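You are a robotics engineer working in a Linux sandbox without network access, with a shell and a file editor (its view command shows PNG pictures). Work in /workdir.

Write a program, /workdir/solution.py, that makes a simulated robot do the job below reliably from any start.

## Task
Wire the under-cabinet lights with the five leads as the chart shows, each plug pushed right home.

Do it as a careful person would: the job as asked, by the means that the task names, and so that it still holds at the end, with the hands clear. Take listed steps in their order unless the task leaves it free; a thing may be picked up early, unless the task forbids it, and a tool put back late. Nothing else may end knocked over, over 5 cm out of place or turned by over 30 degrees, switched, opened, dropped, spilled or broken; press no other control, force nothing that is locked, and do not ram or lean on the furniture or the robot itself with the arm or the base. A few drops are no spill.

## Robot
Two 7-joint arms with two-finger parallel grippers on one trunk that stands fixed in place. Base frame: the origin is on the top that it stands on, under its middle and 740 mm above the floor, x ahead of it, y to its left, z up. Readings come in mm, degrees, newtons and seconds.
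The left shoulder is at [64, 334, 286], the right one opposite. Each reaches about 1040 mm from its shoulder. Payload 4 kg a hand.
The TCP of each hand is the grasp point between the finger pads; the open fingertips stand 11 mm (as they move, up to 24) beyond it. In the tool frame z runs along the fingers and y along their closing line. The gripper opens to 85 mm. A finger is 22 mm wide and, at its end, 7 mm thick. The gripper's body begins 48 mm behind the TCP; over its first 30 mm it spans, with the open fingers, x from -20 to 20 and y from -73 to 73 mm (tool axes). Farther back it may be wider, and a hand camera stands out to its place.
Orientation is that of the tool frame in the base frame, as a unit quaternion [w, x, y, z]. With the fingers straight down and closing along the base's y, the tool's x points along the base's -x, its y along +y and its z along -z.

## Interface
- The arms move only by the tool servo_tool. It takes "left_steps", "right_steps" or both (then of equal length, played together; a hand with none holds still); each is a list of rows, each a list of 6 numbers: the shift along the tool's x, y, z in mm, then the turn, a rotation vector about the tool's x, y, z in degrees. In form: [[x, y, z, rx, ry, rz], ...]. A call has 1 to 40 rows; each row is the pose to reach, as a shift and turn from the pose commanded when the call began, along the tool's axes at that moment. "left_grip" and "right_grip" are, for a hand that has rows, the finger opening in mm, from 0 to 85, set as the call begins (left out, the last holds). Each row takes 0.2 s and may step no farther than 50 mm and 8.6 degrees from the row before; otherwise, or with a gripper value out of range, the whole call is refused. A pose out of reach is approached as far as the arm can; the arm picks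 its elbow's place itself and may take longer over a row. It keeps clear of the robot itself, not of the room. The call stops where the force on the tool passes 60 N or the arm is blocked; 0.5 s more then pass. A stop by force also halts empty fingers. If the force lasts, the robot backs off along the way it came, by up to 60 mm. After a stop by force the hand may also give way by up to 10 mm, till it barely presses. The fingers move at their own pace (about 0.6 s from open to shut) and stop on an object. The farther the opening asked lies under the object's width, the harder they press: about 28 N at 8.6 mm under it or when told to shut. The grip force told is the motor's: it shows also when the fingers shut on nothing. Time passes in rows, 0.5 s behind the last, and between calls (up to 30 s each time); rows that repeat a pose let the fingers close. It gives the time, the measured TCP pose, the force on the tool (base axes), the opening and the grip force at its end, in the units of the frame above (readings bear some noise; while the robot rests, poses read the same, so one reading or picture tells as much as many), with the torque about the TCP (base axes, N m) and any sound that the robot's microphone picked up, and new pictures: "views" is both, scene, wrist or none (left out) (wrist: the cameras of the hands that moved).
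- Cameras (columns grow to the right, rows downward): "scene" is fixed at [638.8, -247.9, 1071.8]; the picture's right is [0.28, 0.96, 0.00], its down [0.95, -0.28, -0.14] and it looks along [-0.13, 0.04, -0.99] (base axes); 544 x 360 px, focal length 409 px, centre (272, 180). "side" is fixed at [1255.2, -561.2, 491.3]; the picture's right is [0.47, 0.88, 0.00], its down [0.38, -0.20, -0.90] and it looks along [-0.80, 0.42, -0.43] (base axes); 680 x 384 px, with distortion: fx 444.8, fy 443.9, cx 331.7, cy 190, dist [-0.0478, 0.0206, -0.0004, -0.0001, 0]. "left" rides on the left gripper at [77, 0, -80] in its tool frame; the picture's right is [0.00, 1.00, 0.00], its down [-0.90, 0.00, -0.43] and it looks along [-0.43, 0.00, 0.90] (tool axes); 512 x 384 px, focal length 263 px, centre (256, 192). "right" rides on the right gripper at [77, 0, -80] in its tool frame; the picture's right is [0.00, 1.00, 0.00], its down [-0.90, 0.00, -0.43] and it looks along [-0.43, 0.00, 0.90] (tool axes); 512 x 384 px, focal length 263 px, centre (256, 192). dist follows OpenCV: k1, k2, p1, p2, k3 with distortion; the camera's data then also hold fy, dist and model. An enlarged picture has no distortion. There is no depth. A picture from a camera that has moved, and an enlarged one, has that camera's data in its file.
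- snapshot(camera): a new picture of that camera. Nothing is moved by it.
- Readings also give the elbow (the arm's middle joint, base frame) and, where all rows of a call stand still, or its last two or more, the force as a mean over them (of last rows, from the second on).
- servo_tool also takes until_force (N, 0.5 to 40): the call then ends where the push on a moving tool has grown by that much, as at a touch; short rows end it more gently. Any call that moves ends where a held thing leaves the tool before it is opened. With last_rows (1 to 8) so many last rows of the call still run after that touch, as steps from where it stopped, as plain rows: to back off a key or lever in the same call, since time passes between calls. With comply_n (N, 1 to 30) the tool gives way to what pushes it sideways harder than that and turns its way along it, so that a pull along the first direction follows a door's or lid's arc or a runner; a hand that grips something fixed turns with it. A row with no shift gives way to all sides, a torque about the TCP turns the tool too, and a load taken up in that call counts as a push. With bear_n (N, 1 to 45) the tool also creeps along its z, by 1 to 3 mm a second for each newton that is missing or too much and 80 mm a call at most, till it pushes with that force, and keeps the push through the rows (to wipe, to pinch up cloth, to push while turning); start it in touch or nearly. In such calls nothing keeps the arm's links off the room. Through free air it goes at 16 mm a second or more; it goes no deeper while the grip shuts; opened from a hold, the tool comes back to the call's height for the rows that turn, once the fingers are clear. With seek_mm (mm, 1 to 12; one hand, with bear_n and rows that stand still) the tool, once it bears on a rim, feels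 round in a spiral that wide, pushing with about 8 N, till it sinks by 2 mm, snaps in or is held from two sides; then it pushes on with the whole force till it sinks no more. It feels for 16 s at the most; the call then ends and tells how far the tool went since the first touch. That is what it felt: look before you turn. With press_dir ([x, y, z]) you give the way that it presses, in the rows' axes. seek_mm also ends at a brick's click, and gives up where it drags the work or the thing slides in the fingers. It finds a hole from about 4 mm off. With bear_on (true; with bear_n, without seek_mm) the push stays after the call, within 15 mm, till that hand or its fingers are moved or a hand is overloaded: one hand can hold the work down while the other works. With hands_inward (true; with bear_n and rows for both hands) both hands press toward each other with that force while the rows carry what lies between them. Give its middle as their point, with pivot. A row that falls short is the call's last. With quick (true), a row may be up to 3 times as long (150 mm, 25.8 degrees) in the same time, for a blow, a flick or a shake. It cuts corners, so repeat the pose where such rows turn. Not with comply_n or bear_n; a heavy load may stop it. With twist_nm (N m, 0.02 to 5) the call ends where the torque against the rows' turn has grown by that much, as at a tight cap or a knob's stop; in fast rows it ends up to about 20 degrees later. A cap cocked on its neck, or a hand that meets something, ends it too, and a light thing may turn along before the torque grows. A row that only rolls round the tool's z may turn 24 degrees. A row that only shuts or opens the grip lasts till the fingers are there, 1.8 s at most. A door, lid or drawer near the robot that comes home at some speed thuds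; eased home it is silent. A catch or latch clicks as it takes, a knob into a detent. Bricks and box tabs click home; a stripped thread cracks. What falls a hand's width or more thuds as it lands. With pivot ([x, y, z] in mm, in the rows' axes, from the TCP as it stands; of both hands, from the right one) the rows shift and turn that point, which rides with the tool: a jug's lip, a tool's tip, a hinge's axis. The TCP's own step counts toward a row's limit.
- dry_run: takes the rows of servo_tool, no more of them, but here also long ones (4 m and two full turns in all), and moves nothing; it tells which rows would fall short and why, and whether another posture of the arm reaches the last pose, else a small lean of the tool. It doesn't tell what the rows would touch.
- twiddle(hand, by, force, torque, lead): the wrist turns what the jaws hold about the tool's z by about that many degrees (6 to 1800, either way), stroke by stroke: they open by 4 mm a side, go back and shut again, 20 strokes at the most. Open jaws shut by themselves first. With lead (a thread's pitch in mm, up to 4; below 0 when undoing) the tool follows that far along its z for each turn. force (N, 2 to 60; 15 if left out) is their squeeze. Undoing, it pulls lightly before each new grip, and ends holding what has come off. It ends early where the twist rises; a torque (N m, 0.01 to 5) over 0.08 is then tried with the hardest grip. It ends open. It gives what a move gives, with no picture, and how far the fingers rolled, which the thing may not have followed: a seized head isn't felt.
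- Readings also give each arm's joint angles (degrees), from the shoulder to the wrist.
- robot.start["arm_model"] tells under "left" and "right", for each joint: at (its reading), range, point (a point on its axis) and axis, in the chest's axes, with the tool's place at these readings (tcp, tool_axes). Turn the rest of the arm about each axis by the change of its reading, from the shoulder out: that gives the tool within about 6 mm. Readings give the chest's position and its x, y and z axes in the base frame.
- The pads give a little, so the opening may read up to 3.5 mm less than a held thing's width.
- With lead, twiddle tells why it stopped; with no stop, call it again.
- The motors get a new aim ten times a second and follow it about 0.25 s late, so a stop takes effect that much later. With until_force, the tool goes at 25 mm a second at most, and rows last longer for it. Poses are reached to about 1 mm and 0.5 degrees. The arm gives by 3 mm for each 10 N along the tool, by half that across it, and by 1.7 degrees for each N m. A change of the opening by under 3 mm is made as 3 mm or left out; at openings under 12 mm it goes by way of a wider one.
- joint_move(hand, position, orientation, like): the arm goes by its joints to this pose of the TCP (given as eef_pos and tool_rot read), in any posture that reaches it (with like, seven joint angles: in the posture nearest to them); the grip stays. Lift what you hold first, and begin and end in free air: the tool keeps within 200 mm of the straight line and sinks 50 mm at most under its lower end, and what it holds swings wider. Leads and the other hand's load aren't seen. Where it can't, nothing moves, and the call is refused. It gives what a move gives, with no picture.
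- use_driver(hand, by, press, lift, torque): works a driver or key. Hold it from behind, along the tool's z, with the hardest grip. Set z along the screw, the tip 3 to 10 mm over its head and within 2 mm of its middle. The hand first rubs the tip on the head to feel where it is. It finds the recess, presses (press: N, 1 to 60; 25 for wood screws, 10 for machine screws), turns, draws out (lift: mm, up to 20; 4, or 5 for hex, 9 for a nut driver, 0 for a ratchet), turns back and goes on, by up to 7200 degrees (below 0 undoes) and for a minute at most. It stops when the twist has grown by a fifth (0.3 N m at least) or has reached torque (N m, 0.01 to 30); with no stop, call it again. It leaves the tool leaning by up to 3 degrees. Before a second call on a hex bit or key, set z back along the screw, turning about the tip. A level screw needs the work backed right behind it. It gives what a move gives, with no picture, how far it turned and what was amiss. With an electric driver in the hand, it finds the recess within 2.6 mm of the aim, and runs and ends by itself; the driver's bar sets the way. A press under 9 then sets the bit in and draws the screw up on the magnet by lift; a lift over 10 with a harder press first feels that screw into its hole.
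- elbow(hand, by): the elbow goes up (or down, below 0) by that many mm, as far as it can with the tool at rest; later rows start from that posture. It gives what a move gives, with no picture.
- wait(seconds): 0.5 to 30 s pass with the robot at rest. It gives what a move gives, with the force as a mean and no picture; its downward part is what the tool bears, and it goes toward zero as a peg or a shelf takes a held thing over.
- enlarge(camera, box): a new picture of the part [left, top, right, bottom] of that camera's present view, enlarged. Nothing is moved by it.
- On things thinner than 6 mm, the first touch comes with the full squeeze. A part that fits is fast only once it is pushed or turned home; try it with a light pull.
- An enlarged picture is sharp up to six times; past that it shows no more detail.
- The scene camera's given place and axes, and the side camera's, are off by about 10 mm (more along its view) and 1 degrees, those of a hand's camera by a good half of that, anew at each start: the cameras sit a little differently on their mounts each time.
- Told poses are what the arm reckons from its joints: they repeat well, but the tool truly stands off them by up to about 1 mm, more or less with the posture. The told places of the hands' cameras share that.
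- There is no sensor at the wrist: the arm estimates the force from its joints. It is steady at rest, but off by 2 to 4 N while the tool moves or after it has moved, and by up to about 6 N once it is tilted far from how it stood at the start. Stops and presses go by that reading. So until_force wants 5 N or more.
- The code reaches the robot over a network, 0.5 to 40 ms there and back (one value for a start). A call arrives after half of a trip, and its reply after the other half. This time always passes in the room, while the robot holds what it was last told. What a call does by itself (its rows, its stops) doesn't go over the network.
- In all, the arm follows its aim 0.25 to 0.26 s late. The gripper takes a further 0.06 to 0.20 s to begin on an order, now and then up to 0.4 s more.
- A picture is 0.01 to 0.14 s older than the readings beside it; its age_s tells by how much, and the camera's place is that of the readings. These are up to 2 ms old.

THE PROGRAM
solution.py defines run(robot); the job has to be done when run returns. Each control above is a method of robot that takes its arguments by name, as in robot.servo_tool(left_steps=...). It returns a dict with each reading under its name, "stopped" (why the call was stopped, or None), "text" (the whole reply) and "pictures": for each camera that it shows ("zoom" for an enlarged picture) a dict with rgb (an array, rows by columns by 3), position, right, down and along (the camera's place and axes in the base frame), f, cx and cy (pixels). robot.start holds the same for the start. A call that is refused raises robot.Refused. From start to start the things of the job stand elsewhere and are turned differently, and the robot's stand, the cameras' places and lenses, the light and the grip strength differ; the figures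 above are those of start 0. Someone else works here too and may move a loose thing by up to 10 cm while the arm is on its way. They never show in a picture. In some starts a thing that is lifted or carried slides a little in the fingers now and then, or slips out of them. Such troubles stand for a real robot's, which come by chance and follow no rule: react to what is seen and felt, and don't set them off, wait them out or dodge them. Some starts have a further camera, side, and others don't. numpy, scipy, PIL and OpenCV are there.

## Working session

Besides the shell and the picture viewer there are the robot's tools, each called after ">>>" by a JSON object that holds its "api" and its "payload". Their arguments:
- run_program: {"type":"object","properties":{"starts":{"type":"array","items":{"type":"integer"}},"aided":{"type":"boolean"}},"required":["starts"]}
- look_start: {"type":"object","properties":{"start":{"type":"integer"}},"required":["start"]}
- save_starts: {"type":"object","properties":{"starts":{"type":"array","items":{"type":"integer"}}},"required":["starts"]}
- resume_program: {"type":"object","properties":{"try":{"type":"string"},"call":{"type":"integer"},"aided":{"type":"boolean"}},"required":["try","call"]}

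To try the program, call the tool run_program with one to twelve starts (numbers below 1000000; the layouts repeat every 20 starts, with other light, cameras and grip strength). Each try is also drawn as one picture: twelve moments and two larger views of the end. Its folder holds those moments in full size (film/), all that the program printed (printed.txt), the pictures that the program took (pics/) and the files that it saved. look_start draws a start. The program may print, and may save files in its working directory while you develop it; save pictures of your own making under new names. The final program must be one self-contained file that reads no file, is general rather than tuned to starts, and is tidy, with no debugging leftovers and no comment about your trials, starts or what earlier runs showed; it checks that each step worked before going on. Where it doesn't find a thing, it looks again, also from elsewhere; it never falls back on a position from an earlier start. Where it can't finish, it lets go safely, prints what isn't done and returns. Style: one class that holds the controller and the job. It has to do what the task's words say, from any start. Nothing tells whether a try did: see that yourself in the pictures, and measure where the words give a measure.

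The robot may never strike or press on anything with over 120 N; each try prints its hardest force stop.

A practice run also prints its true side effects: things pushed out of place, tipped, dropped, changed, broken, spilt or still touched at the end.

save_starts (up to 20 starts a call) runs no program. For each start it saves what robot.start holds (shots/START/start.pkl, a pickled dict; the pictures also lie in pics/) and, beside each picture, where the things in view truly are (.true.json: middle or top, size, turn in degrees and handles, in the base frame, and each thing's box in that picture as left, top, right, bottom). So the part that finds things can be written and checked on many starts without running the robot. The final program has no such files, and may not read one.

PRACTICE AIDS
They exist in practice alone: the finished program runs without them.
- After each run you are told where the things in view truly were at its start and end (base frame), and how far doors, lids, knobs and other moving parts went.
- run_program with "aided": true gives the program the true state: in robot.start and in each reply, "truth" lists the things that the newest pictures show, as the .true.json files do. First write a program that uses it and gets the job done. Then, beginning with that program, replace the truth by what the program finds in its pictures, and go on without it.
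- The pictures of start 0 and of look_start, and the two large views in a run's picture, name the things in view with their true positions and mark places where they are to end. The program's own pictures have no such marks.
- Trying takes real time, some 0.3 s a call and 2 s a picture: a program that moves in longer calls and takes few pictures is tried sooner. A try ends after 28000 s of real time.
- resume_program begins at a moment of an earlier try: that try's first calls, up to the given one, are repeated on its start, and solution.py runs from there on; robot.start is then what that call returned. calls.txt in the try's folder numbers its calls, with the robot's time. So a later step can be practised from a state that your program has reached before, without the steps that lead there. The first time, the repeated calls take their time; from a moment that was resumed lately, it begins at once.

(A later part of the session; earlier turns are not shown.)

```bash
cd /workdir && wc -l src/*.py dev/*.py && cat src/00_head.py src/10_geom.py src/20_arm.py src/30_cam.py
```

```text
    66 src/00_head.py
    40 src/10_geom.py
   191 src/20_arm.py
    82 src/30_cam.py
   202 src/40_board.py
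   141 src/50_plugs.py
   133 src/55_cords.py
    43 src/60_survey.py
   166 src/70_hands.py
   145 src/80_job.py
    16 dev/anom.py
    36 dev/ba0.py
    34 dev/base.py
    24 dev/mos0.py
    20 dev/rec.py
    22 dev/rect0.py
    12 dev/rect1.py
     9 dev/rect2.py
    12 dev/sheet.py
  1209 dev/sol.py
    20 dev/t45.py
    14 dev/t_board.py
    15 dev/t_cords.py
    18 dev/t_plugs.py
    14 dev/x_cal.py
    66 dev/x_job.py
    12 dev/x_push.py
  2762 total
"""Wire the under-cabinet lights with the five leads, as the chart shows.

The board is found in the pictures, and each hand camera is calibrated on its sockets. Then,
plug by plug: survey the leads from above, follow their cords, look closely at the plug, grip
it, carry it to its socket, push it home and check its seat.

Lengths are in mm, angles in degrees, forces in N. The board frame has its origin on the bench
under the driver's socket, u along the row of sockets, v into the sockets and z up. A plug's
frame has its origin in the middle of its body and x along its pin.
"""
import functools
import itertools
from types import SimpleNamespace

import cv2
import numpy as np
from scipy.optimize import least_squares
from scipy.spatial.transform import Rotation

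HANDS = ("left", "right")
UP = np.array([0.0, 0.0, 1.0])

# The board: outline and box tops as (u0, u1, v0, v1), and the sockets' places along its front.
BOARD = (-67.0, 557.0, 0.0, 270.0)
BOARD_TOP, BOX_TOP, SOCKET_Z, LABEL_Z = 20.0, 58.0, 33.0, 50.5
SENSOR_BOX = (45.0, 129.0, 0.0, 60.0)
OTHER_BOXES = ((-29, 29, 0, 150), (144, 319, 0, 74), (340, 390, 0, 35), (400, 450, 0, 35),
               (460, 510, 0, 35))
SOCKET_U = np.array([0.0, 65.0, 109.0, 166.0, 206.0, 251.0, 296.0, 365.0, 425.0, 485.0])
DRIVER_OUT, SENSOR_IN, SENSOR_OUT, CONTROLLER_IN = range(4)
ZONE_SOCKETS, LIGHT_SOCKETS = (4, 5, 6), (7, 8, 9)

# A plug along its own x, and the cord between the two plugs of a lead.
PIN_TIP, BODY_END, TAIL = 22.0, 12.0, -22.0
HALF_WIDTH, EDGE_RADIUS, CORD_RADIUS = 6.5, 2.0, 2.0
PLUG_SCORE, CORD_COST = 0.38, 150.0
CORD_LENGTH = {"red": 282.0, "black": 282.0, "white": 334.0}
BENCH = (-200.0, 760.0, -400.0, 40.0)

# The gripper.
FINGER_REACH, OPEN = 24.3, 23.0
GRIP_Z, HIGH_GRIP_Z, GRIP_BEHIND, HOVER_Z, CARRY_Z = 26.0, 29.3, 3.0, 88.0, 54.0
FINGER_HALF_WIDTH, FINGER_THICKNESS = 11.0, 7.0


class Setback(Exception):
    """A step did not work; the job goes on from a fresh look."""


class Electrician:
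    """Controller of both arms, and the wiring job."""

    def __init__(self, robot):
        self.robot = robot
        self.state = robot.start
        self.sounds = []
        self.command = {hand: self.measured(hand) for hand in HANDS}
        self.arm = {hand: self.arm_geometry(hand) for hand in HANDS}
        self.mount = {hand: np.zeros(6) for hand in HANDS}
        self.sockets = {}
        self.origin, self.board_yaw = None, None
        self.pairs = []
        self.seated = {}
        self.plan, self.plugs = None, []
        self.doubts, self.beliefs = {}, {}

    # ------------------------------------------------------------------ geometry

    @staticmethod
    def turn(axis, degrees):
        """Rotation matrix about a unit axis."""
        return Rotation.from_rotvec(np.radians(degrees) * np.asarray(axis, float)).as_matrix()

    @staticmethod
    def wrap(degrees):
        return (degrees + 180.0) % 360.0 - 180.0

    @staticmethod
    def bearing(vector):
        return float(np.degrees(np.arctan2(vector[1], vector[0])))

    @staticmethod
    def level(degrees):
        """Level unit vector with this bearing."""
        return np.array([np.cos(np.radians(degrees)), np.sin(np.radians(degrees)), 0.0])

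    @staticmethod
    def frame(yaw, pitch=0.0, roll=0.0):
        """Axes whose x has this bearing and rises by pitch, rolled about that x."""
        return Rotation.from_euler("ZYX", [yaw, -pitch, roll], degrees=True).as_matrix()

    def tool_axes(self, heading, pitch=0.0):
        """Fingers down, camera looking toward the heading, fingers swung forward by pitch."""
        return self.frame(heading, pitch) @ np.diag([-1.0, 1.0, -1.0])

    def from_board(self, points):
        return self.origin + np.asarray(points, float) @ self.frame(self.board_yaw).T

    def to_board(self, points):
        return (np.asarray(points, float) - self.origin) @ self.frame(self.board_yaw)

    @property
    def inward(self):
        """Bearing along which a plug goes into its socket."""
        return self.board_yaw + 90.0

    # ------------------------------------------------------------------ arms

    def arm_geometry(self, hand):
        model = self.robot.start["arm_model"][hand]
        points = np.array(model["point"])
        chest = np.array(self.robot.start["chest position"])
        shoulder, elbow, wrist = points[1], points[3], points[5]
        return SimpleNamespace(
            shoulder=chest + np.array([points[0][0], points[0][1], shoulder[2]]),
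            upper=np.linalg.norm(elbow - shoulder), fore=np.linalg.norm(wrist - elbow),
            tool=np.linalg.norm(np.array(model["tcp"]) - wrist),
            roll_sign=np.sign(np.dot(model["axis"][6], -np.array(model["tool_axes"])[2])))

    def measured(self, hand):
        w, x, y, z = self.state[hand + "_tool_rot"]
        return (np.array(self.state[hand + "_eef_pos"], float),
                Rotation.from_quat([x, y, z, w]).as_matrix())

    def opening(self, hand):
        return self.state[hand + "_gripper_width"]

    def force(self, hand):
        return np.array(self.state[hand + "_wrist_force"], float)

    def arm_coordinates(self, hand, pose):
        """Wrist radius, bearing and height, the tool's twist, and its lean in the arm's plane.

        The twist is the camera's heading from the arm's plane. The last joint's stop lies
        about where it is 0 or 360, so no turn passes there.
        """
        position, axes = pose
        arm = self.arm[hand]
        wrist = position - arm.tool * axes[:, 2] - arm.shoulder
        azimuth = self.bearing(wrist)
        swing = np.cross(-UP, axes[:, 2])
        size = np.linalg.norm(swing)
        lean = swing / max(size, 1e-9) * np.arctan2(size, -axes[2, 2])
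        upright = Rotation.from_rotvec(-lean).as_matrix() @ axes
        twist = (self.bearing(-upright[:, 0]) - azimuth) % 360.0
        lean = np.degrees(self.frame(azimuth).T @ lean)
        return np.array([np.hypot(wrist[0], wrist[1]), azimuth, wrist[2], twist, *lean[:2]])

    def reachable(self, hand, pose):
        """Whether the arm takes this pose with room to spare in elbow and wrist."""
        arm = self.arm[hand]
        radius, azimuth, height, twist, _, _ = self.arm_coordinates(hand, pose)
        span = np.hypot(radius, height)
        bend = (span ** 2 - arm.upper ** 2 - arm.fore ** 2) / (2 * arm.upper * arm.fore)
        if not np.cos(np.radians(139)) < bend < np.cos(np.radians(24)):
            return False
        dip = np.arccos((span ** 2 + arm.fore ** 2 - arm.upper ** 2) / (2 * span * arm.fore))
        slope = np.arctan2(height, radius) - dip
        forearm = self.level(azimuth) * np.cos(slope) + UP * np.sin(slope)
        wrist_bend = np.degrees(np.arccos(np.clip(forearm @ pose[1][:, 2], -1, 1)))
        return radius > 200 and abs(azimuth) < 110 and wrist_bend < 109 and 22 < twist < 338

    def within_reach(self, hand, pose, about, most=30, axis=None):
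        """The pose leaned about a point by the least angle that the arm needs, or None."""
        if axis is None:
            axis = self.level(self.bearing(about - self.arm[hand].shoulder) + 90)
        for angle in sorted(range(-most, most + 1, 2), key=abs):
            lean = self.turn(axis, angle)
            leaned = (about + lean @ (pose[0] - about), lean @ pose[1])
            if self.reachable(hand, leaned):
                return leaned
        return None

    def path(self, hand, start, goal, step, straight=False):
        """Poses from start to goal that keep off the wrist's stop.

        They swing round the shoulder, unless the way is to be straight.
        """
        a, b = self.arm_coordinates(hand, start), self.arm_coordinates(hand, goal)
        if start is self.command[hand]:
            joint = self.state[hand + "_joint angles"][6]
            by_joint = 180.0 + self.arm[hand].roll_sign * joint
            a[3] = by_joint + self.wrap(a[3] - by_joint)
        shoulder = self.arm[hand].shoulder
        first, last = (np.array([np.hypot(p[0], p[1]), self.bearing(p), p[2]])
                       for p in (start[0] - shoulder, goal[0] - shoulder))
        length = np.linalg.norm((last - first) * (1, np.radians(max(first[0], last[0])), 1))
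        spin = (abs(b[1] + b[3] - a[1] - a[3]) + np.linalg.norm(b[4:] - a[4:])
                + 0.5 * abs(b[1] - a[1]) * (np.linalg.norm([a[4:], b[4:]]) > 2))
        count = int(max(1, np.ceil(length / step), np.ceil(spin / 7.5)))
        poses = []
        for t in np.arange(1, count) / count:
            _, plane, _, twist, *lean = a + t * (b - a)
            lean = Rotation.from_rotvec(self.frame(plane) @ np.radians([*lean, 0.0]))
            radius, azimuth, height = first + t * (last - first)
            position = (start[0] + t * (goal[0] - start[0]) if straight
                        else shoulder + radius * self.level(azimuth) + height * UP)
            poses.append((position, lean.as_matrix() @ self.tool_axes(plane + twist)))
        return poses + [goal]

    def route(self, hand, goals, step, straight=False):
        """Poses from the present one by way of these."""
        starts = [self.command[hand], *goals]
        return [pose for start, goal in zip(starts, goals)
                for pose in self.path(hand, start, goal, step, straight)]

    def rows(self, hand, poses):
        """Poses as rows of servo_tool."""
        position, axes = self.command[hand]
        return [np.r_[axes.T @ (p - position),
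                      Rotation.from_matrix(axes.T @ r).as_rotvec(degrees=True)].tolist()
                for p, r in poses]

    def servo(self, hand, poses, grip=None, **options):
        """Play poses, in as many calls as they need; return why it stopped, or None."""
        while poses:
            rows = self.rows(hand, poses[:40])
            turns = [np.linalg.norm(row[3:]) < 170 for row in rows]
            rows = rows if all(turns) else rows[:turns.index(False)]
            arguments = {hand + "_steps": rows, **options}
            if grip is not None:
                arguments[hand + "_grip"] = float(grip)
            self.state = self.robot.servo_tool(**arguments)
            self.sounds += [line for line in self.state["text"].splitlines()
                            if line.startswith("heard")]
            self.command[hand], poses = poses[len(rows) - 1], poses[len(rows):]
            if self.state["stopped"] or "bear_n" in options:
                self.command[hand] = self.measured(hand)
                return self.state["stopped"]
        return None

    def feel(self, hand, goal, force, step=5.0):
        """Go straight toward a pose till the force grows by so much; tell whether it did."""
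        poses = self.route(hand, [goal], step, straight=True) + [goal]
        return self.servo(hand, poses, until_force=force) is not None

    def miss(self, hand, pose):
        """How far the tool is from a pose, in mm and in degrees."""
        position, axes = self.measured(hand)
        return (np.linalg.norm(position - pose[0]),
                np.degrees(Rotation.from_matrix(axes.T @ pose[1]).magnitude()))

    def move(self, hand, *goals, step=40.0, straight=False, grip=None, within=None):
        """Go through free air by way of these poses, and end within so many mm of the last."""
        for _ in range(4):
            stopped = self.servo(hand, self.route(hand, goals, step, straight) + [goals[-1]], grip)
            if stopped:
                raise Setback(f"the {hand} arm {stopped}")
            off, angle = self.miss(hand, goals[-1])
            if off > 1.5 or angle > 0.6:
                self.command[hand] = self.measured(hand)
            if off <= (within or 6.0) and angle <= (within or 6.0) / 2:
                return
            goals = goals[-1:]
        if within and (off > within + 2 or angle > 3):
            raise Setback(f"the {hand} arm fell {off:.0f} mm and {angle:.0f} degrees short")

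    def travel(self, hand, goal, grip=None, clearance=120.0, within=None):
        """Take an empty hand to a pose, staying above the board on the way."""
        goals = [(position + UP * (clearance - position[2]), axes)
                 for position, axes in (self.command[hand], goal) if position[2] < clearance]
        self.move(hand, *goals, goal, grip=grip, within=within)

    def feasible(self, hand, goals):
        """Whether the robot itself finds the way through these poses in reach."""
        poses = self.route(hand, goals, 200.0)
        poses = [pose for k, pose in enumerate(poses)
                 if k % 4 == 3 or any(pose is goal for goal in goals)]
        try:
            reply = self.robot.dry_run(**{hand + "_steps": self.rows(hand, poses[:40])})
        except self.robot.Refused:
            return True
        return "fall short" not in reply["text"]

    def grip(self, hand, width):
        self.servo(hand, [self.command[hand]] * 4, width)

    def park(self, hand):
        """Draw a hand in, high up, away from the leads but not toward the wall."""
        shoulder = self.arm[hand].shoulder
        work = self.from_board([(u, v, 0) for u in range(-100, 601, 100) for v in (0, -200)])

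        def merit(azimuth):
            spot = shoulder + 330 * self.level(azimuth)
            room = np.linalg.norm((work - spot)[:, :2], axis=1).min()
            return min(room, 330) - 3 * max(0, self.to_board(spot)[1] - 260) - 0.3 * abs(azimuth)

        azimuth = max(range(-60, 61, 5), key=merit)
        spot = shoulder + 330 * self.level(azimuth) + UP * (430 - shoulder[2])
        if np.linalg.norm(self.measured(hand)[0] - spot) > 20:
            heading = azimuth + np.clip((self.inward - azimuth) % 360, 60, 300)
            self.travel(hand, (spot, self.tool_axes(heading)), clearance=200)

    def take_turn(self, hand):
        """Leave the bench to this hand."""
        self.park(HANDS[1 - HANDS.index(hand)])

    # ------------------------------------------------------------------ cameras

    def make_view(self, picture, hand=None):
        """A picture with its camera; a hand camera's pose is put right by its calibration."""
        axes = np.column_stack([picture["right"], picture["down"], picture["along"]])
        view = SimpleNamespace(
            rgb=picture["rgb"].astype(np.float32), f=picture["f"], hand=hand,
            centre=np.array([picture["cx"], picture["cy"]]) - 0.5, last_row=np.inf,
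            told=(np.array(picture["position"], float), Rotation.from_matrix(axes).as_matrix()))
        return self.remount(view, self.mount[hand] if hand else np.zeros(6))

    @staticmethod
    def remount(view, error):
        position, axes = view.told
        view.position = position + axes @ error[:3]
        view.axes = axes @ Rotation.from_rotvec(error[3:], degrees=True).as_matrix()
        return view

    def look(self, hand, box=None):
        """A new picture of a hand camera, or of a part of its field."""
        if box is None:
            picture = self.robot.snapshot(camera=hand)["pictures"][hand]
        else:
            picture = self.robot.enlarge(camera=hand, box=[int(b) for b in box])["pictures"]["zoom"]
        view = self.make_view(picture, hand)
        position, axes = self.measured(hand)
        reach = np.interp(self.opening(hand), (30, 60, 85), (FINGER_REACH, 20.5, 11.5))
        fingertip = position + axes @ (FINGER_HALF_WIDTH + 2, 0, reach + 1)
        view.last_row = self.project(view, fingertip)[1]
        return view

    def look_at(self, hand, point, zoom):
        """An enlarged picture round a point."""
        picture = self.robot.start["pictures"][hand]
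        size = np.array(picture["rgb"].shape[1::-1])
        mounted = self.make_view(picture, hand)
        before = Rotation.from_quat(np.roll(self.robot.start[hand + "_tool_rot"], -1)).as_matrix()
        position, axes = self.measured(hand)
        carried = self.robot.start[hand + "_eef_pos"] + before @ axes.T @ (point - position)
        part = np.round(size / zoom)
        corner = np.clip(np.round(self.project(mounted, carried) - part / 2), 0, size - part)
        return self.look(hand, [*corner, *(corner + part)])

    @staticmethod
    def project(view, points):
        local = (points - view.position) @ view.axes
        return view.centre + view.f * local[..., :2] / np.maximum(local[..., 2:], 1.0)

    @staticmethod
    def sample(image, pixels):
        """Image values at a two-dimensional array of sub-pixel places."""
        pixels = pixels.astype(np.float32)
        return cv2.remap(image, pixels[..., 0], pixels[..., 1], cv2.INTER_LINEAR,
                         borderMode=cv2.BORDER_REPLICATE)

    @staticmethod
    def in_picture(view, pixels, margin=1.0):
        """Which places lie in the picture, and not where the fingers may be."""
        rows, columns = view.rgb.shape[:2]
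        return ((pixels[..., 0] >= margin) & (pixels[..., 0] <= columns - 1 - margin)
                & (pixels[..., 1] >= margin)
                & (pixels[..., 1] <= min(rows - 1, view.last_row) - margin))

    def rectify(self, view, points):
        """Colours of a grid of points, and which of them the picture shows."""
        pixels = self.project(view, points)
        return self.sample(view.rgb, pixels), self.in_picture(view, pixels)

    @staticmethod
    def grid(xs, ys, zs):
        """Points of a plane as an image-shaped array; one of the three is a single number."""
        points = np.stack(np.meshgrid(xs, ys, zs, indexing="ij"), axis=-1)
        return points.squeeze().transpose(1, 0, 2)

    def camera_pose(self, hand, eye, heading, pitch):
        """The tool pose that puts the hand camera at eye."""
        start = self.robot.start
        before = Rotation.from_quat(np.roll(start[hand + "_tool_rot"], -1)).as_matrix()
        offset = before.T @ (start["pictures"][hand]["position"] - start[hand + "_eef_pos"])
        axes = self.tool_axes(heading, pitch)
        return eye - axes @ offset, axes
```

```bash
cd /workdir && cat src/40_board.py src/50_plugs.py
```

```text
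    # ------------------------------------------------------------------ the board

    def board_evidence(self, views, xs, ys):
        """Maps of wood at the board's height and of blue at the boxes' height."""
        maps = []
        for height, sign in ((BOARD_TOP, 1), (BOX_TOP, -1)):
            evidence = np.zeros((len(ys), len(xs)), np.float32)
            for view in views:
                rgb, seen = self.rectify(view, self.grid(xs, ys, height))
                warmth = (rgb[..., 0] - rgb[..., 2]) / (rgb.sum(axis=2) + 30)
                whole = view.rgb[::4, ::4]
                neutral = np.percentile((whole[..., 0] - whole[..., 2]) / (whole.sum(2) + 30), 35)
                tint = np.clip((sign * (warmth - neutral) - 0.07) / 0.05, 0, 1)
                evidence = np.maximum(evidence, tint * seen)
            maps.append(evidence.astype(np.float32))
        return maps

    def match_board(self, views, xs, ys, yaws):
        """The board's best place among these, as (score from 0 to 1, origin, yaw)."""
        wood, blue = self.board_evidence(views, xs, ys)
        pitch = xs[1] - xs[0]
        middle = np.array([np.mean(BOARD[:2]), np.mean(BOARD[2:]), 0])
        span = np.arange(-(400 // pitch), 400 // pitch + 1) * pitch
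        best = (-np.inf, None, None)
        for yaw in yaws:
            u, v, _ = np.moveaxis(self.grid(span, span, 0) @ self.frame(yaw) + middle, -1, 0)

            def inside(box, grow=0.0):
                depth = np.minimum.reduce([u - box[0], box[1] - u, v - box[2], box[3] - v])
                return np.clip((depth + grow) / pitch + 0.5, 0, 1)

            sensor = inside(SENSOR_BOX)
            bare = inside(BOARD) - sensor - sum(inside(box) for box in OTHER_BOXES)
            for_wood = (2 * bare - inside(BOARD, 40)) / bare.sum()
            for_blue = (2 * sensor - inside(SENSOR_BOX, 20)) / sensor.sum()
            score = sum(weight * cv2.filter2D(image, -1, kernel.astype(np.float32),
                                              borderType=cv2.BORDER_CONSTANT)
                        for weight, image, kernel in ((0.7, wood, for_wood), (0.3, blue, for_blue)))
            row, column = np.unravel_index(score.argmax(), score.shape)
            if score[row, column] > best[0]:
                origin = np.array([xs[column], ys[row], 0]) - self.frame(yaw) @ middle
                best = (float(score[row, column]), origin, float(yaw))
        return best

    def locate_board(self, views):
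        """Place the board from these views; tell whether it shows well enough."""
        _, origin, yaw = self.match_board(views, np.arange(-200.0, 1201, 10),
                                          np.arange(-800.0, 801, 10), range(0, 360, 4))
        x, y, _ = origin + self.frame(yaw) @ (np.mean(BOARD[:2]), np.mean(BOARD[2:]), 0)
        near = np.arange(-420.0, 421, 3)
        score, self.origin, self.board_yaw = self.match_board(
            views, x + near, y + near, yaw + np.arange(-4, 4.1, 0.5))
        return score > 0.4

    def find_board(self):
        """Find the board roughly from afar, then from above with a hand camera."""
        pictures = self.robot.start["pictures"]
        if not self.locate_board([self.make_view(pictures[name]) for name in ("scene", *HANDS)]):
            views = []
            for hand in HANDS:
                shoulder = self.arm[hand].shoulder
                spot = shoulder + 330 * self.level(0) + UP * (430 - shoulder[2])
                self.travel(hand, (spot, self.tool_axes(-60 * np.sign(shoulder[1]))))
                views.append(self.look(hand))
            views.append(self.make_view(self.robot.snapshot(camera="scene")["pictures"]["scene"]))
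            if not self.locate_board(views):
                raise Setback("the board is not to be seen")
        rough = self.origin, self.board_yaw
        hand = self.bench_hands()[0]
        self.take_turn(hand)
        for u, height in ((245, 430), (180, 360), (300, 480)):
            eye = self.from_board((u, -50, height))
            pose = self.within_reach(hand, self.camera_pose(hand, eye, self.inward, 8), eye)
            if pose:
                self.travel(hand, pose, grip=OPEN)
                if self.locate_board([self.look(hand)]):
                    return
                self.origin, self.board_yaw = rough
        raise Setback("the board does not show from above")

    def bench_hands(self):
        """The hands, the one on the leads' side of the board first."""
        return sorted(HANDS, key=lambda hand: self.to_board(self.arm[hand].shoulder)[1])

    def dark_spots(self, view):
        """Pixels and strengths of the round dark spots on the boxes' front."""
        us, zs = np.arange(-45, 530, 0.5), np.arange(10, 58, 0.5)
        points = self.from_board(self.grid(us, 0, zs))
        rgb, seen = self.rectify(view, points)
        light = np.log(rgb.mean(axis=2) + 8)
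        soft = cv2.GaussianBlur(light, (0, 0), 1.8)
        ring = [np.roll(soft, np.round(12 * self.level(a)[:2]).astype(int), (0, 1))
                for a in range(0, 360, 30)]
        contrast = np.min(ring, axis=0) - cv2.GaussianBlur(light, (0, 0), 2.5)
        contrast *= cv2.erode(seen.astype(np.uint8), np.ones((25, 25), np.uint8), borderValue=0)
        peaks = (contrast > 0.15) & (contrast >= cv2.dilate(contrast, np.ones((13, 13), np.uint8)))
        spots = []
        for row, column in zip(*np.nonzero(peaks)):
            window = np.s_[row - 10:row + 11, column - 10:column + 11]
            weight = np.clip(soft[row, column] + 0.7 * contrast[row, column] - soft[window], 0, None)
            if weight.sum() > 0:
                centre = np.tensordot(weight, points[window], 2) / weight.sum()
                spots.append((*self.project(view, centre), min(contrast[row, column], 0.6)))
        return np.array(spots).reshape(-1, 3)

    def on_plane(self, view, pixels, height):
        """Where the rays of these pixels meet a level plane."""
        flat = (np.atleast_2d(pixels) - view.centre) / view.f
        rays = np.column_stack([flat, np.ones(len(flat))]) @ view.axes.T
        return view.position + rays * ((height - view.position[2]) / rays[:, 2:])

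    def see_sockets(self, view):
        """Match the dark spots to the row of sockets: {socket: pixel}."""
        spots = self.dark_spots(view)
        if len(spots) < 3:
            return {}
        places = self.to_board(self.on_plane(view, spots[:, :2], SOCKET_Z))[:, :2]
        best, found = 0.0, {}
        for slope, place, u in itertools.product(np.arange(-0.04, 0.041, 0.01), places, SOCKET_U):
            if np.hypot(place[0] - u, place[1]) > 22:
                continue
            row = place + np.outer(SOCKET_U - u, (1, slope))
            gaps = np.linalg.norm(row[:, None] - places, axis=2)
            nearest, gap = gaps.argmin(axis=1), gaps.min(axis=1)
            score = np.sum(spots[nearest, 2] * np.exp(-(gap / 4) ** 2))
            if score > best:
                best = score
                found = {k: spots[nearest[k], :2] for k in range(len(row)) if gap[k] < 4.5}
        return found if len(found) >= 3 else {}

    def adjust(self, hand, sightings):
        """Fit the camera's mount, the board and its sockets to all sightings of one hand."""
        def sockets(x):
            nominal = np.column_stack([SOCKET_U, 0 * SOCKET_U, SOCKET_Z + 0 * SOCKET_U])
            return (nominal + x[9:].reshape(-1, 3)) @ self.frame(x[8]).T + (x[6], x[7], 0)

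        def errors(x):
            places = sockets(x)
            seen = [(self.project(self.remount(view, x[:6]), places[list(found)])
                     - np.array(list(found.values()))).ravel() / 0.25 for view, found in sightings]
            return np.concatenate([*seen, x[:3] / 4, x[3:6] / 0.7, x[9:] / 0.35])

        guess = np.r_[self.mount[hand], self.origin[:2], self.board_yaw, np.zeros(30)]
        fit = least_squares(errors, least_squares(errors, guess).x, loss="soft_l1")
        self.mount[hand], self.sockets[hand] = fit.x[:6], sockets(fit.x)
        self.origin, self.board_yaw = np.array([*fit.x[6:8], 0.0]), fit.x[8]
        return 0.25 * np.median(np.abs(errors(fit.x)[:-36]))

    def calibrate(self, hand):
        """Look at the sockets from several sides; return the views."""
        self.take_turn(hand)
        shots = ((250, 0, 52, 160), (425, 0, 48, 165), (340, -28, 36, 200), (150, 28, 38, 190),
                 (60, -12, 52, 160), (100, 20, 45, 150), (200, -25, 45, 170), (400, 20, 42, 190))
        sightings, error = [], np.inf
        for u, swing, slant, distance in shots:
            target = self.from_board((u, 0, SOCKET_Z))
            heading = self.inward + swing
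            eye = target + self.frame(heading, slant) @ (0, 0, distance)
            pose = self.within_reach(hand, self.camera_pose(hand, eye, heading, slant - 14), target, 20)
            if pose is None:
                continue
            self.travel(hand, pose, grip=OPEN, clearance=110)
            view = self.look(hand)
            found = self.see_sockets(view)
            if found:
                sightings.append((view, found))
                error = self.adjust(hand, sightings)
            if len(sightings) >= 5 and error < 0.4:
                break
        if len(sightings) < 3 or error > 0.8:
            self.sockets.pop(hand, None)
            raise Setback(f"the {hand} camera does not make out the sockets")
        return [view for view, _ in sightings]

    def label(self, views, socket, scale=1.0, margin=0.0):
        """The ink of the name over a socket, from the view that faces it best."""
        across = np.arange(-20 - margin, 20.1 + margin, 0.4) * scale
        up = np.arange(-6 - margin, 6.1 + margin, 0.4) * scale
        points = self.from_board(self.grid(SOCKET_U[socket] + across, 0, LABEL_Z + up))
        middle = points.mean(axis=(0, 1))

        def detail(view):
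            ray = middle - view.position
            shown = self.in_picture(view, self.project(view, points)).all()
            return shown * (ray @ self.level(self.inward)) / np.linalg.norm(ray) ** 3

        rgb, _ = self.rectify(max(views, key=detail), points)
        light = np.log(rgb.mean(axis=2) + 8)
        return cv2.GaussianBlur(light, (0, 0), 1.2) - cv2.GaussianBlur(light, (0, 0), sigmaX=8, sigmaY=0.1)

    def read_names(self, views):
        """Pair each zone of the controller with the light that bears the same name."""
        def likeness(zone, light):
            name = self.label(views, zone)
            return max(cv2.matchTemplate(self.label(views, light, scale, 1.6), name,
                                         cv2.TM_CCOEFF_NORMED).max()
                       for scale in np.arange(0.76, 1.33, 0.03))

        alike = {pair: likeness(*pair) for pair in itertools.product(ZONE_SOCKETS, LIGHT_SOCKETS)}
        pairings = [list(zip(ZONE_SOCKETS, order)) for order in itertools.permutations(LIGHT_SOCKETS)]
        return max(pairings, key=lambda pairing: sum(alike[pair] for pair in pairing))

    # ------------------------------------------------------------------ plugs in pictures

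    def plan_view(self, views, box, scale):
        """Views from one place, redrawn as one that looks straight down on the bench.

        It covers box (u0, u1, v0, v1) at scale mm a pixel, and tells for each colour of lead
        how much each pixel looks like it.
        """
        eye = views[0].position
        u, v, height = self.to_board(eye)
        plane = self.grid(np.arange(box[0], box[1], scale), np.arange(box[3], box[2], -scale), 0.0)
        before_board = plane[..., 1] < min(-2.0, -v * BOX_TOP / (height - BOX_TOP))
        bench = before_board | (plane[..., 0] < BOARD[0] - 20) | (plane[..., 0] > BOARD[1] + 20)
        contrast = np.zeros((*bench.shape, 3), np.float32)
        shown = np.zeros(bench.shape, bool)
        for view in views:
            rgb, seen = self.rectify(view, self.from_board(plane))
            if (seen & bench).sum() < 100:
                continue
            bare = np.where((seen & bench)[..., None], rgb, np.median(rgb[seen & bench], axis=0))
            small = cv2.resize(bare, None, fx=scale / 2, fy=scale / 2, interpolation=cv2.INTER_AREA)
            small = cv2.medianBlur(np.round(small).astype(np.uint8), 31).astype(np.float32)
            ground = cv2.resize(cv2.GaussianBlur(small, (0, 0), 2), bench.shape[::-1])
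            contrast[seen] = np.log((rgb + 8) / (ground + 8))[seen]
            shown |= seen
        return SimpleNamespace(
            position=eye, axes=self.frame(self.board_yaw) @ np.diag([1.0, -1.0, -1.0]),
            f=height / scale, centre=np.array([u - box[0], box[3] - v]) / scale, scale=scale,
            shown=shown, bench=bench & shown, contrast=contrast, tint=self.tints(contrast))

    @staticmethod
    def tints(contrast):
        """From 0 to 1, how red, black and white each pixel is, by its contrast to the bench."""
        redness = contrast[..., 0] - contrast[..., 1:].max(axis=2)
        return {"red": np.clip((redness - 0.3) / 0.45, 0, 1),
                "black": np.clip((-contrast.max(axis=2) - 0.4) / 0.35, 0, 1)
                * np.clip((0.6 - redness) / 0.3, 0, 1),
                "white": np.clip((contrast.min(axis=2) - 0.04) / 0.24, 0, 1)}

    @staticmethod
    @functools.cache
    def plug_parts():
        """Points on the plug's convex parts: body, strain relief and the start of the cord."""
        ring = np.array([(0, np.cos(a), np.sin(a)) for a in np.radians(np.arange(0, 360, 22.5))])
        ball = np.array([d for d in itertools.product((0, 0.5, 1), repeat=3) if max(d) == 1])
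        corner = (np.array([BODY_END, HALF_WIDTH, HALF_WIDTH]) - EDGE_RADIUS
                  + EDGE_RADIUS * ball / np.linalg.norm(ball, axis=1, keepdims=True))
        body = np.vstack([corner * signs for signs in itertools.product((-1, 1), repeat=3)])
        relief = np.vstack([4.2 * ring + (-BODY_END, 0, 0), 2.8 * ring + (TAIL, 0, 0)])
        cord = np.vstack([CORD_RADIUS * ring + (x, 0, 0) for x in (TAIL, TAIL - 8)])
        return body, relief, cord

    def outline(self, view, position, axes):
        """Pixels along a plug's silhouette, and their outward normals, each a millimetre long."""
        size = view.f / ((position - view.position) @ view.axes[:, 2])
        hulls = []
        for part in self.plug_parts():
            pixels = self.project(view, position + part @ axes.T).astype(np.float32)
            corners = cv2.convexHull(pixels, clockwise=False)[:, 0].astype(float)
            sides = np.roll(corners, -1, axis=0) - corners
            lengths = np.linalg.norm(sides, axis=1) + 1e-9
            hulls.append((corners, sides, lengths, sides[:, ::-1] * (1, -1) / lengths[:, None]))
        cut = self.project(view, position + axes @ (TAIL - 8, 0, 0))
        points, normals = [], []
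        for hull, count in zip(hulls, (64, 28, 20)):
            corners, sides, lengths, outward = hull
            along = (np.arange(count) + 0.5) / count * lengths.sum()
            side = np.searchsorted(np.cumsum(lengths), along)
            share = (np.cumsum(lengths)[side] - along) / lengths[side]
            spots = corners[side] + sides[side] * (1 - share[:, None])
            keep = np.linalg.norm(spots - cut, axis=1) > (CORD_RADIUS + 0.5) * size
            for other in hulls:
                if other is not hull:
                    beyond = np.einsum("psk,sk->ps", spots[:, None] - other[0], other[3])
                    keep &= beyond.max(axis=1) > 0.7 * size
            points.append(spots[keep])
            normals.append(outward[side][keep] * size)
        return np.vstack(points), np.vstack(normals)

    def outline_match(self, tint, points, normals, depths, shifts):
        """For each shift: how well the tint fills an outline and ends at it, 1 at best."""
        spots = points + shifts[:, None]
        return np.mean([self.sample(tint, spots - depth * normals)
                        - self.sample(tint, spots + depth * normals) for depth in depths], axis=(0, 2))

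    def fit_plug(self, plan, colour, position, yaws, reach, depths=(0.5, 1.0, 1.8)):
        """The best place of a lying plug among these yaws and within reach mm of a position."""
        offsets = np.linspace(-reach, reach, 13)
        offsets = np.array(list(itertools.product(offsets, offsets, [0.0])))
        shifts = self.project(plan, position + offsets) - self.project(plan, position)
        best = SimpleNamespace(score=-np.inf)
        for yaw in yaws:
            scores = self.outline_match(plan.tint[colour], *self.outline(plan, position, self.frame(yaw)),
                                        depths, shifts)
            if scores.max() > best.score:
                best = SimpleNamespace(colour=colour, position=position + offsets[scores.argmax()],
                                       yaw=float(yaw), score=float(scores.max()), socket=None)
        return best

    def refine_plug(self, plan, plug):
        for spread, reach in ((10, 3.0), (3, 0.9)):
            plug = self.fit_plug(plan, plug.colour, plug.position,
                                 plug.yaw + np.linspace(-spread, spread, 9), reach)
        return plug

    def cover(self, plan, position, yaw, grow=0.0):
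        """Which pixels a plug's body and strain relief cover."""
        mask = np.zeros(plan.shown.shape, np.uint8)
        for part in self.plug_parts()[:2]:
            pixels = self.project(plan, position + part @ self.frame(yaw).T)
            hull = cv2.convexHull(np.round(pixels).astype(np.int32))
            cv2.fillConvexPoly(mask, hull, 1)
            if grow:
                cv2.polylines(mask, [hull], True, 1, int(round(2 * grow / plan.scale)))
        return mask > 0

    def loose_plugs(self, plan, colour, count):
        """The likeliest loose plugs of a colour, no more than count."""
        tint = plan.tint[colour] * plan.bench
        for socket in self.seated:
            tint = tint * ~self.cover(plan, self.seat(socket), self.inward, 2.0)
        bulk = cv2.GaussianBlur(tint, (0, 0), 4.0 / plan.scale)
        window = np.ones((int(9 / plan.scale),) * 2, np.uint8)
        rows, columns = np.nonzero((bulk > 0.55) & (bulk >= cv2.dilate(bulk, window)))
        plugs = []
        for k in np.argsort(-bulk[rows, columns])[:3 * count + 6]:
            position = self.on_plane(plan, np.array([columns[k], rows[k]]), HALF_WIDTH)[0]
            plug = self.fit_plug(plan, colour, position, range(0, 360, 12), 7.0, (1.2, 2.4))
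            plugs.append(self.refine_plug(plan, plug))
        found = []
        for plug in sorted(plugs, key=lambda plug: -plug.score):
            if plug.score > PLUG_SCORE and all(
                    np.linalg.norm(plug.position - other.position) > 11 for other in found):
                found.append(plug)
        return found[:count]

    def seat(self, socket, hand=None):
        """The middle of a plug that is home in a socket, as this hand knows it."""
        sockets = self.sockets[hand] if hand else np.mean(list(self.sockets.values()), axis=0)
        return sockets[socket] - BODY_END * self.level(self.inward)
```

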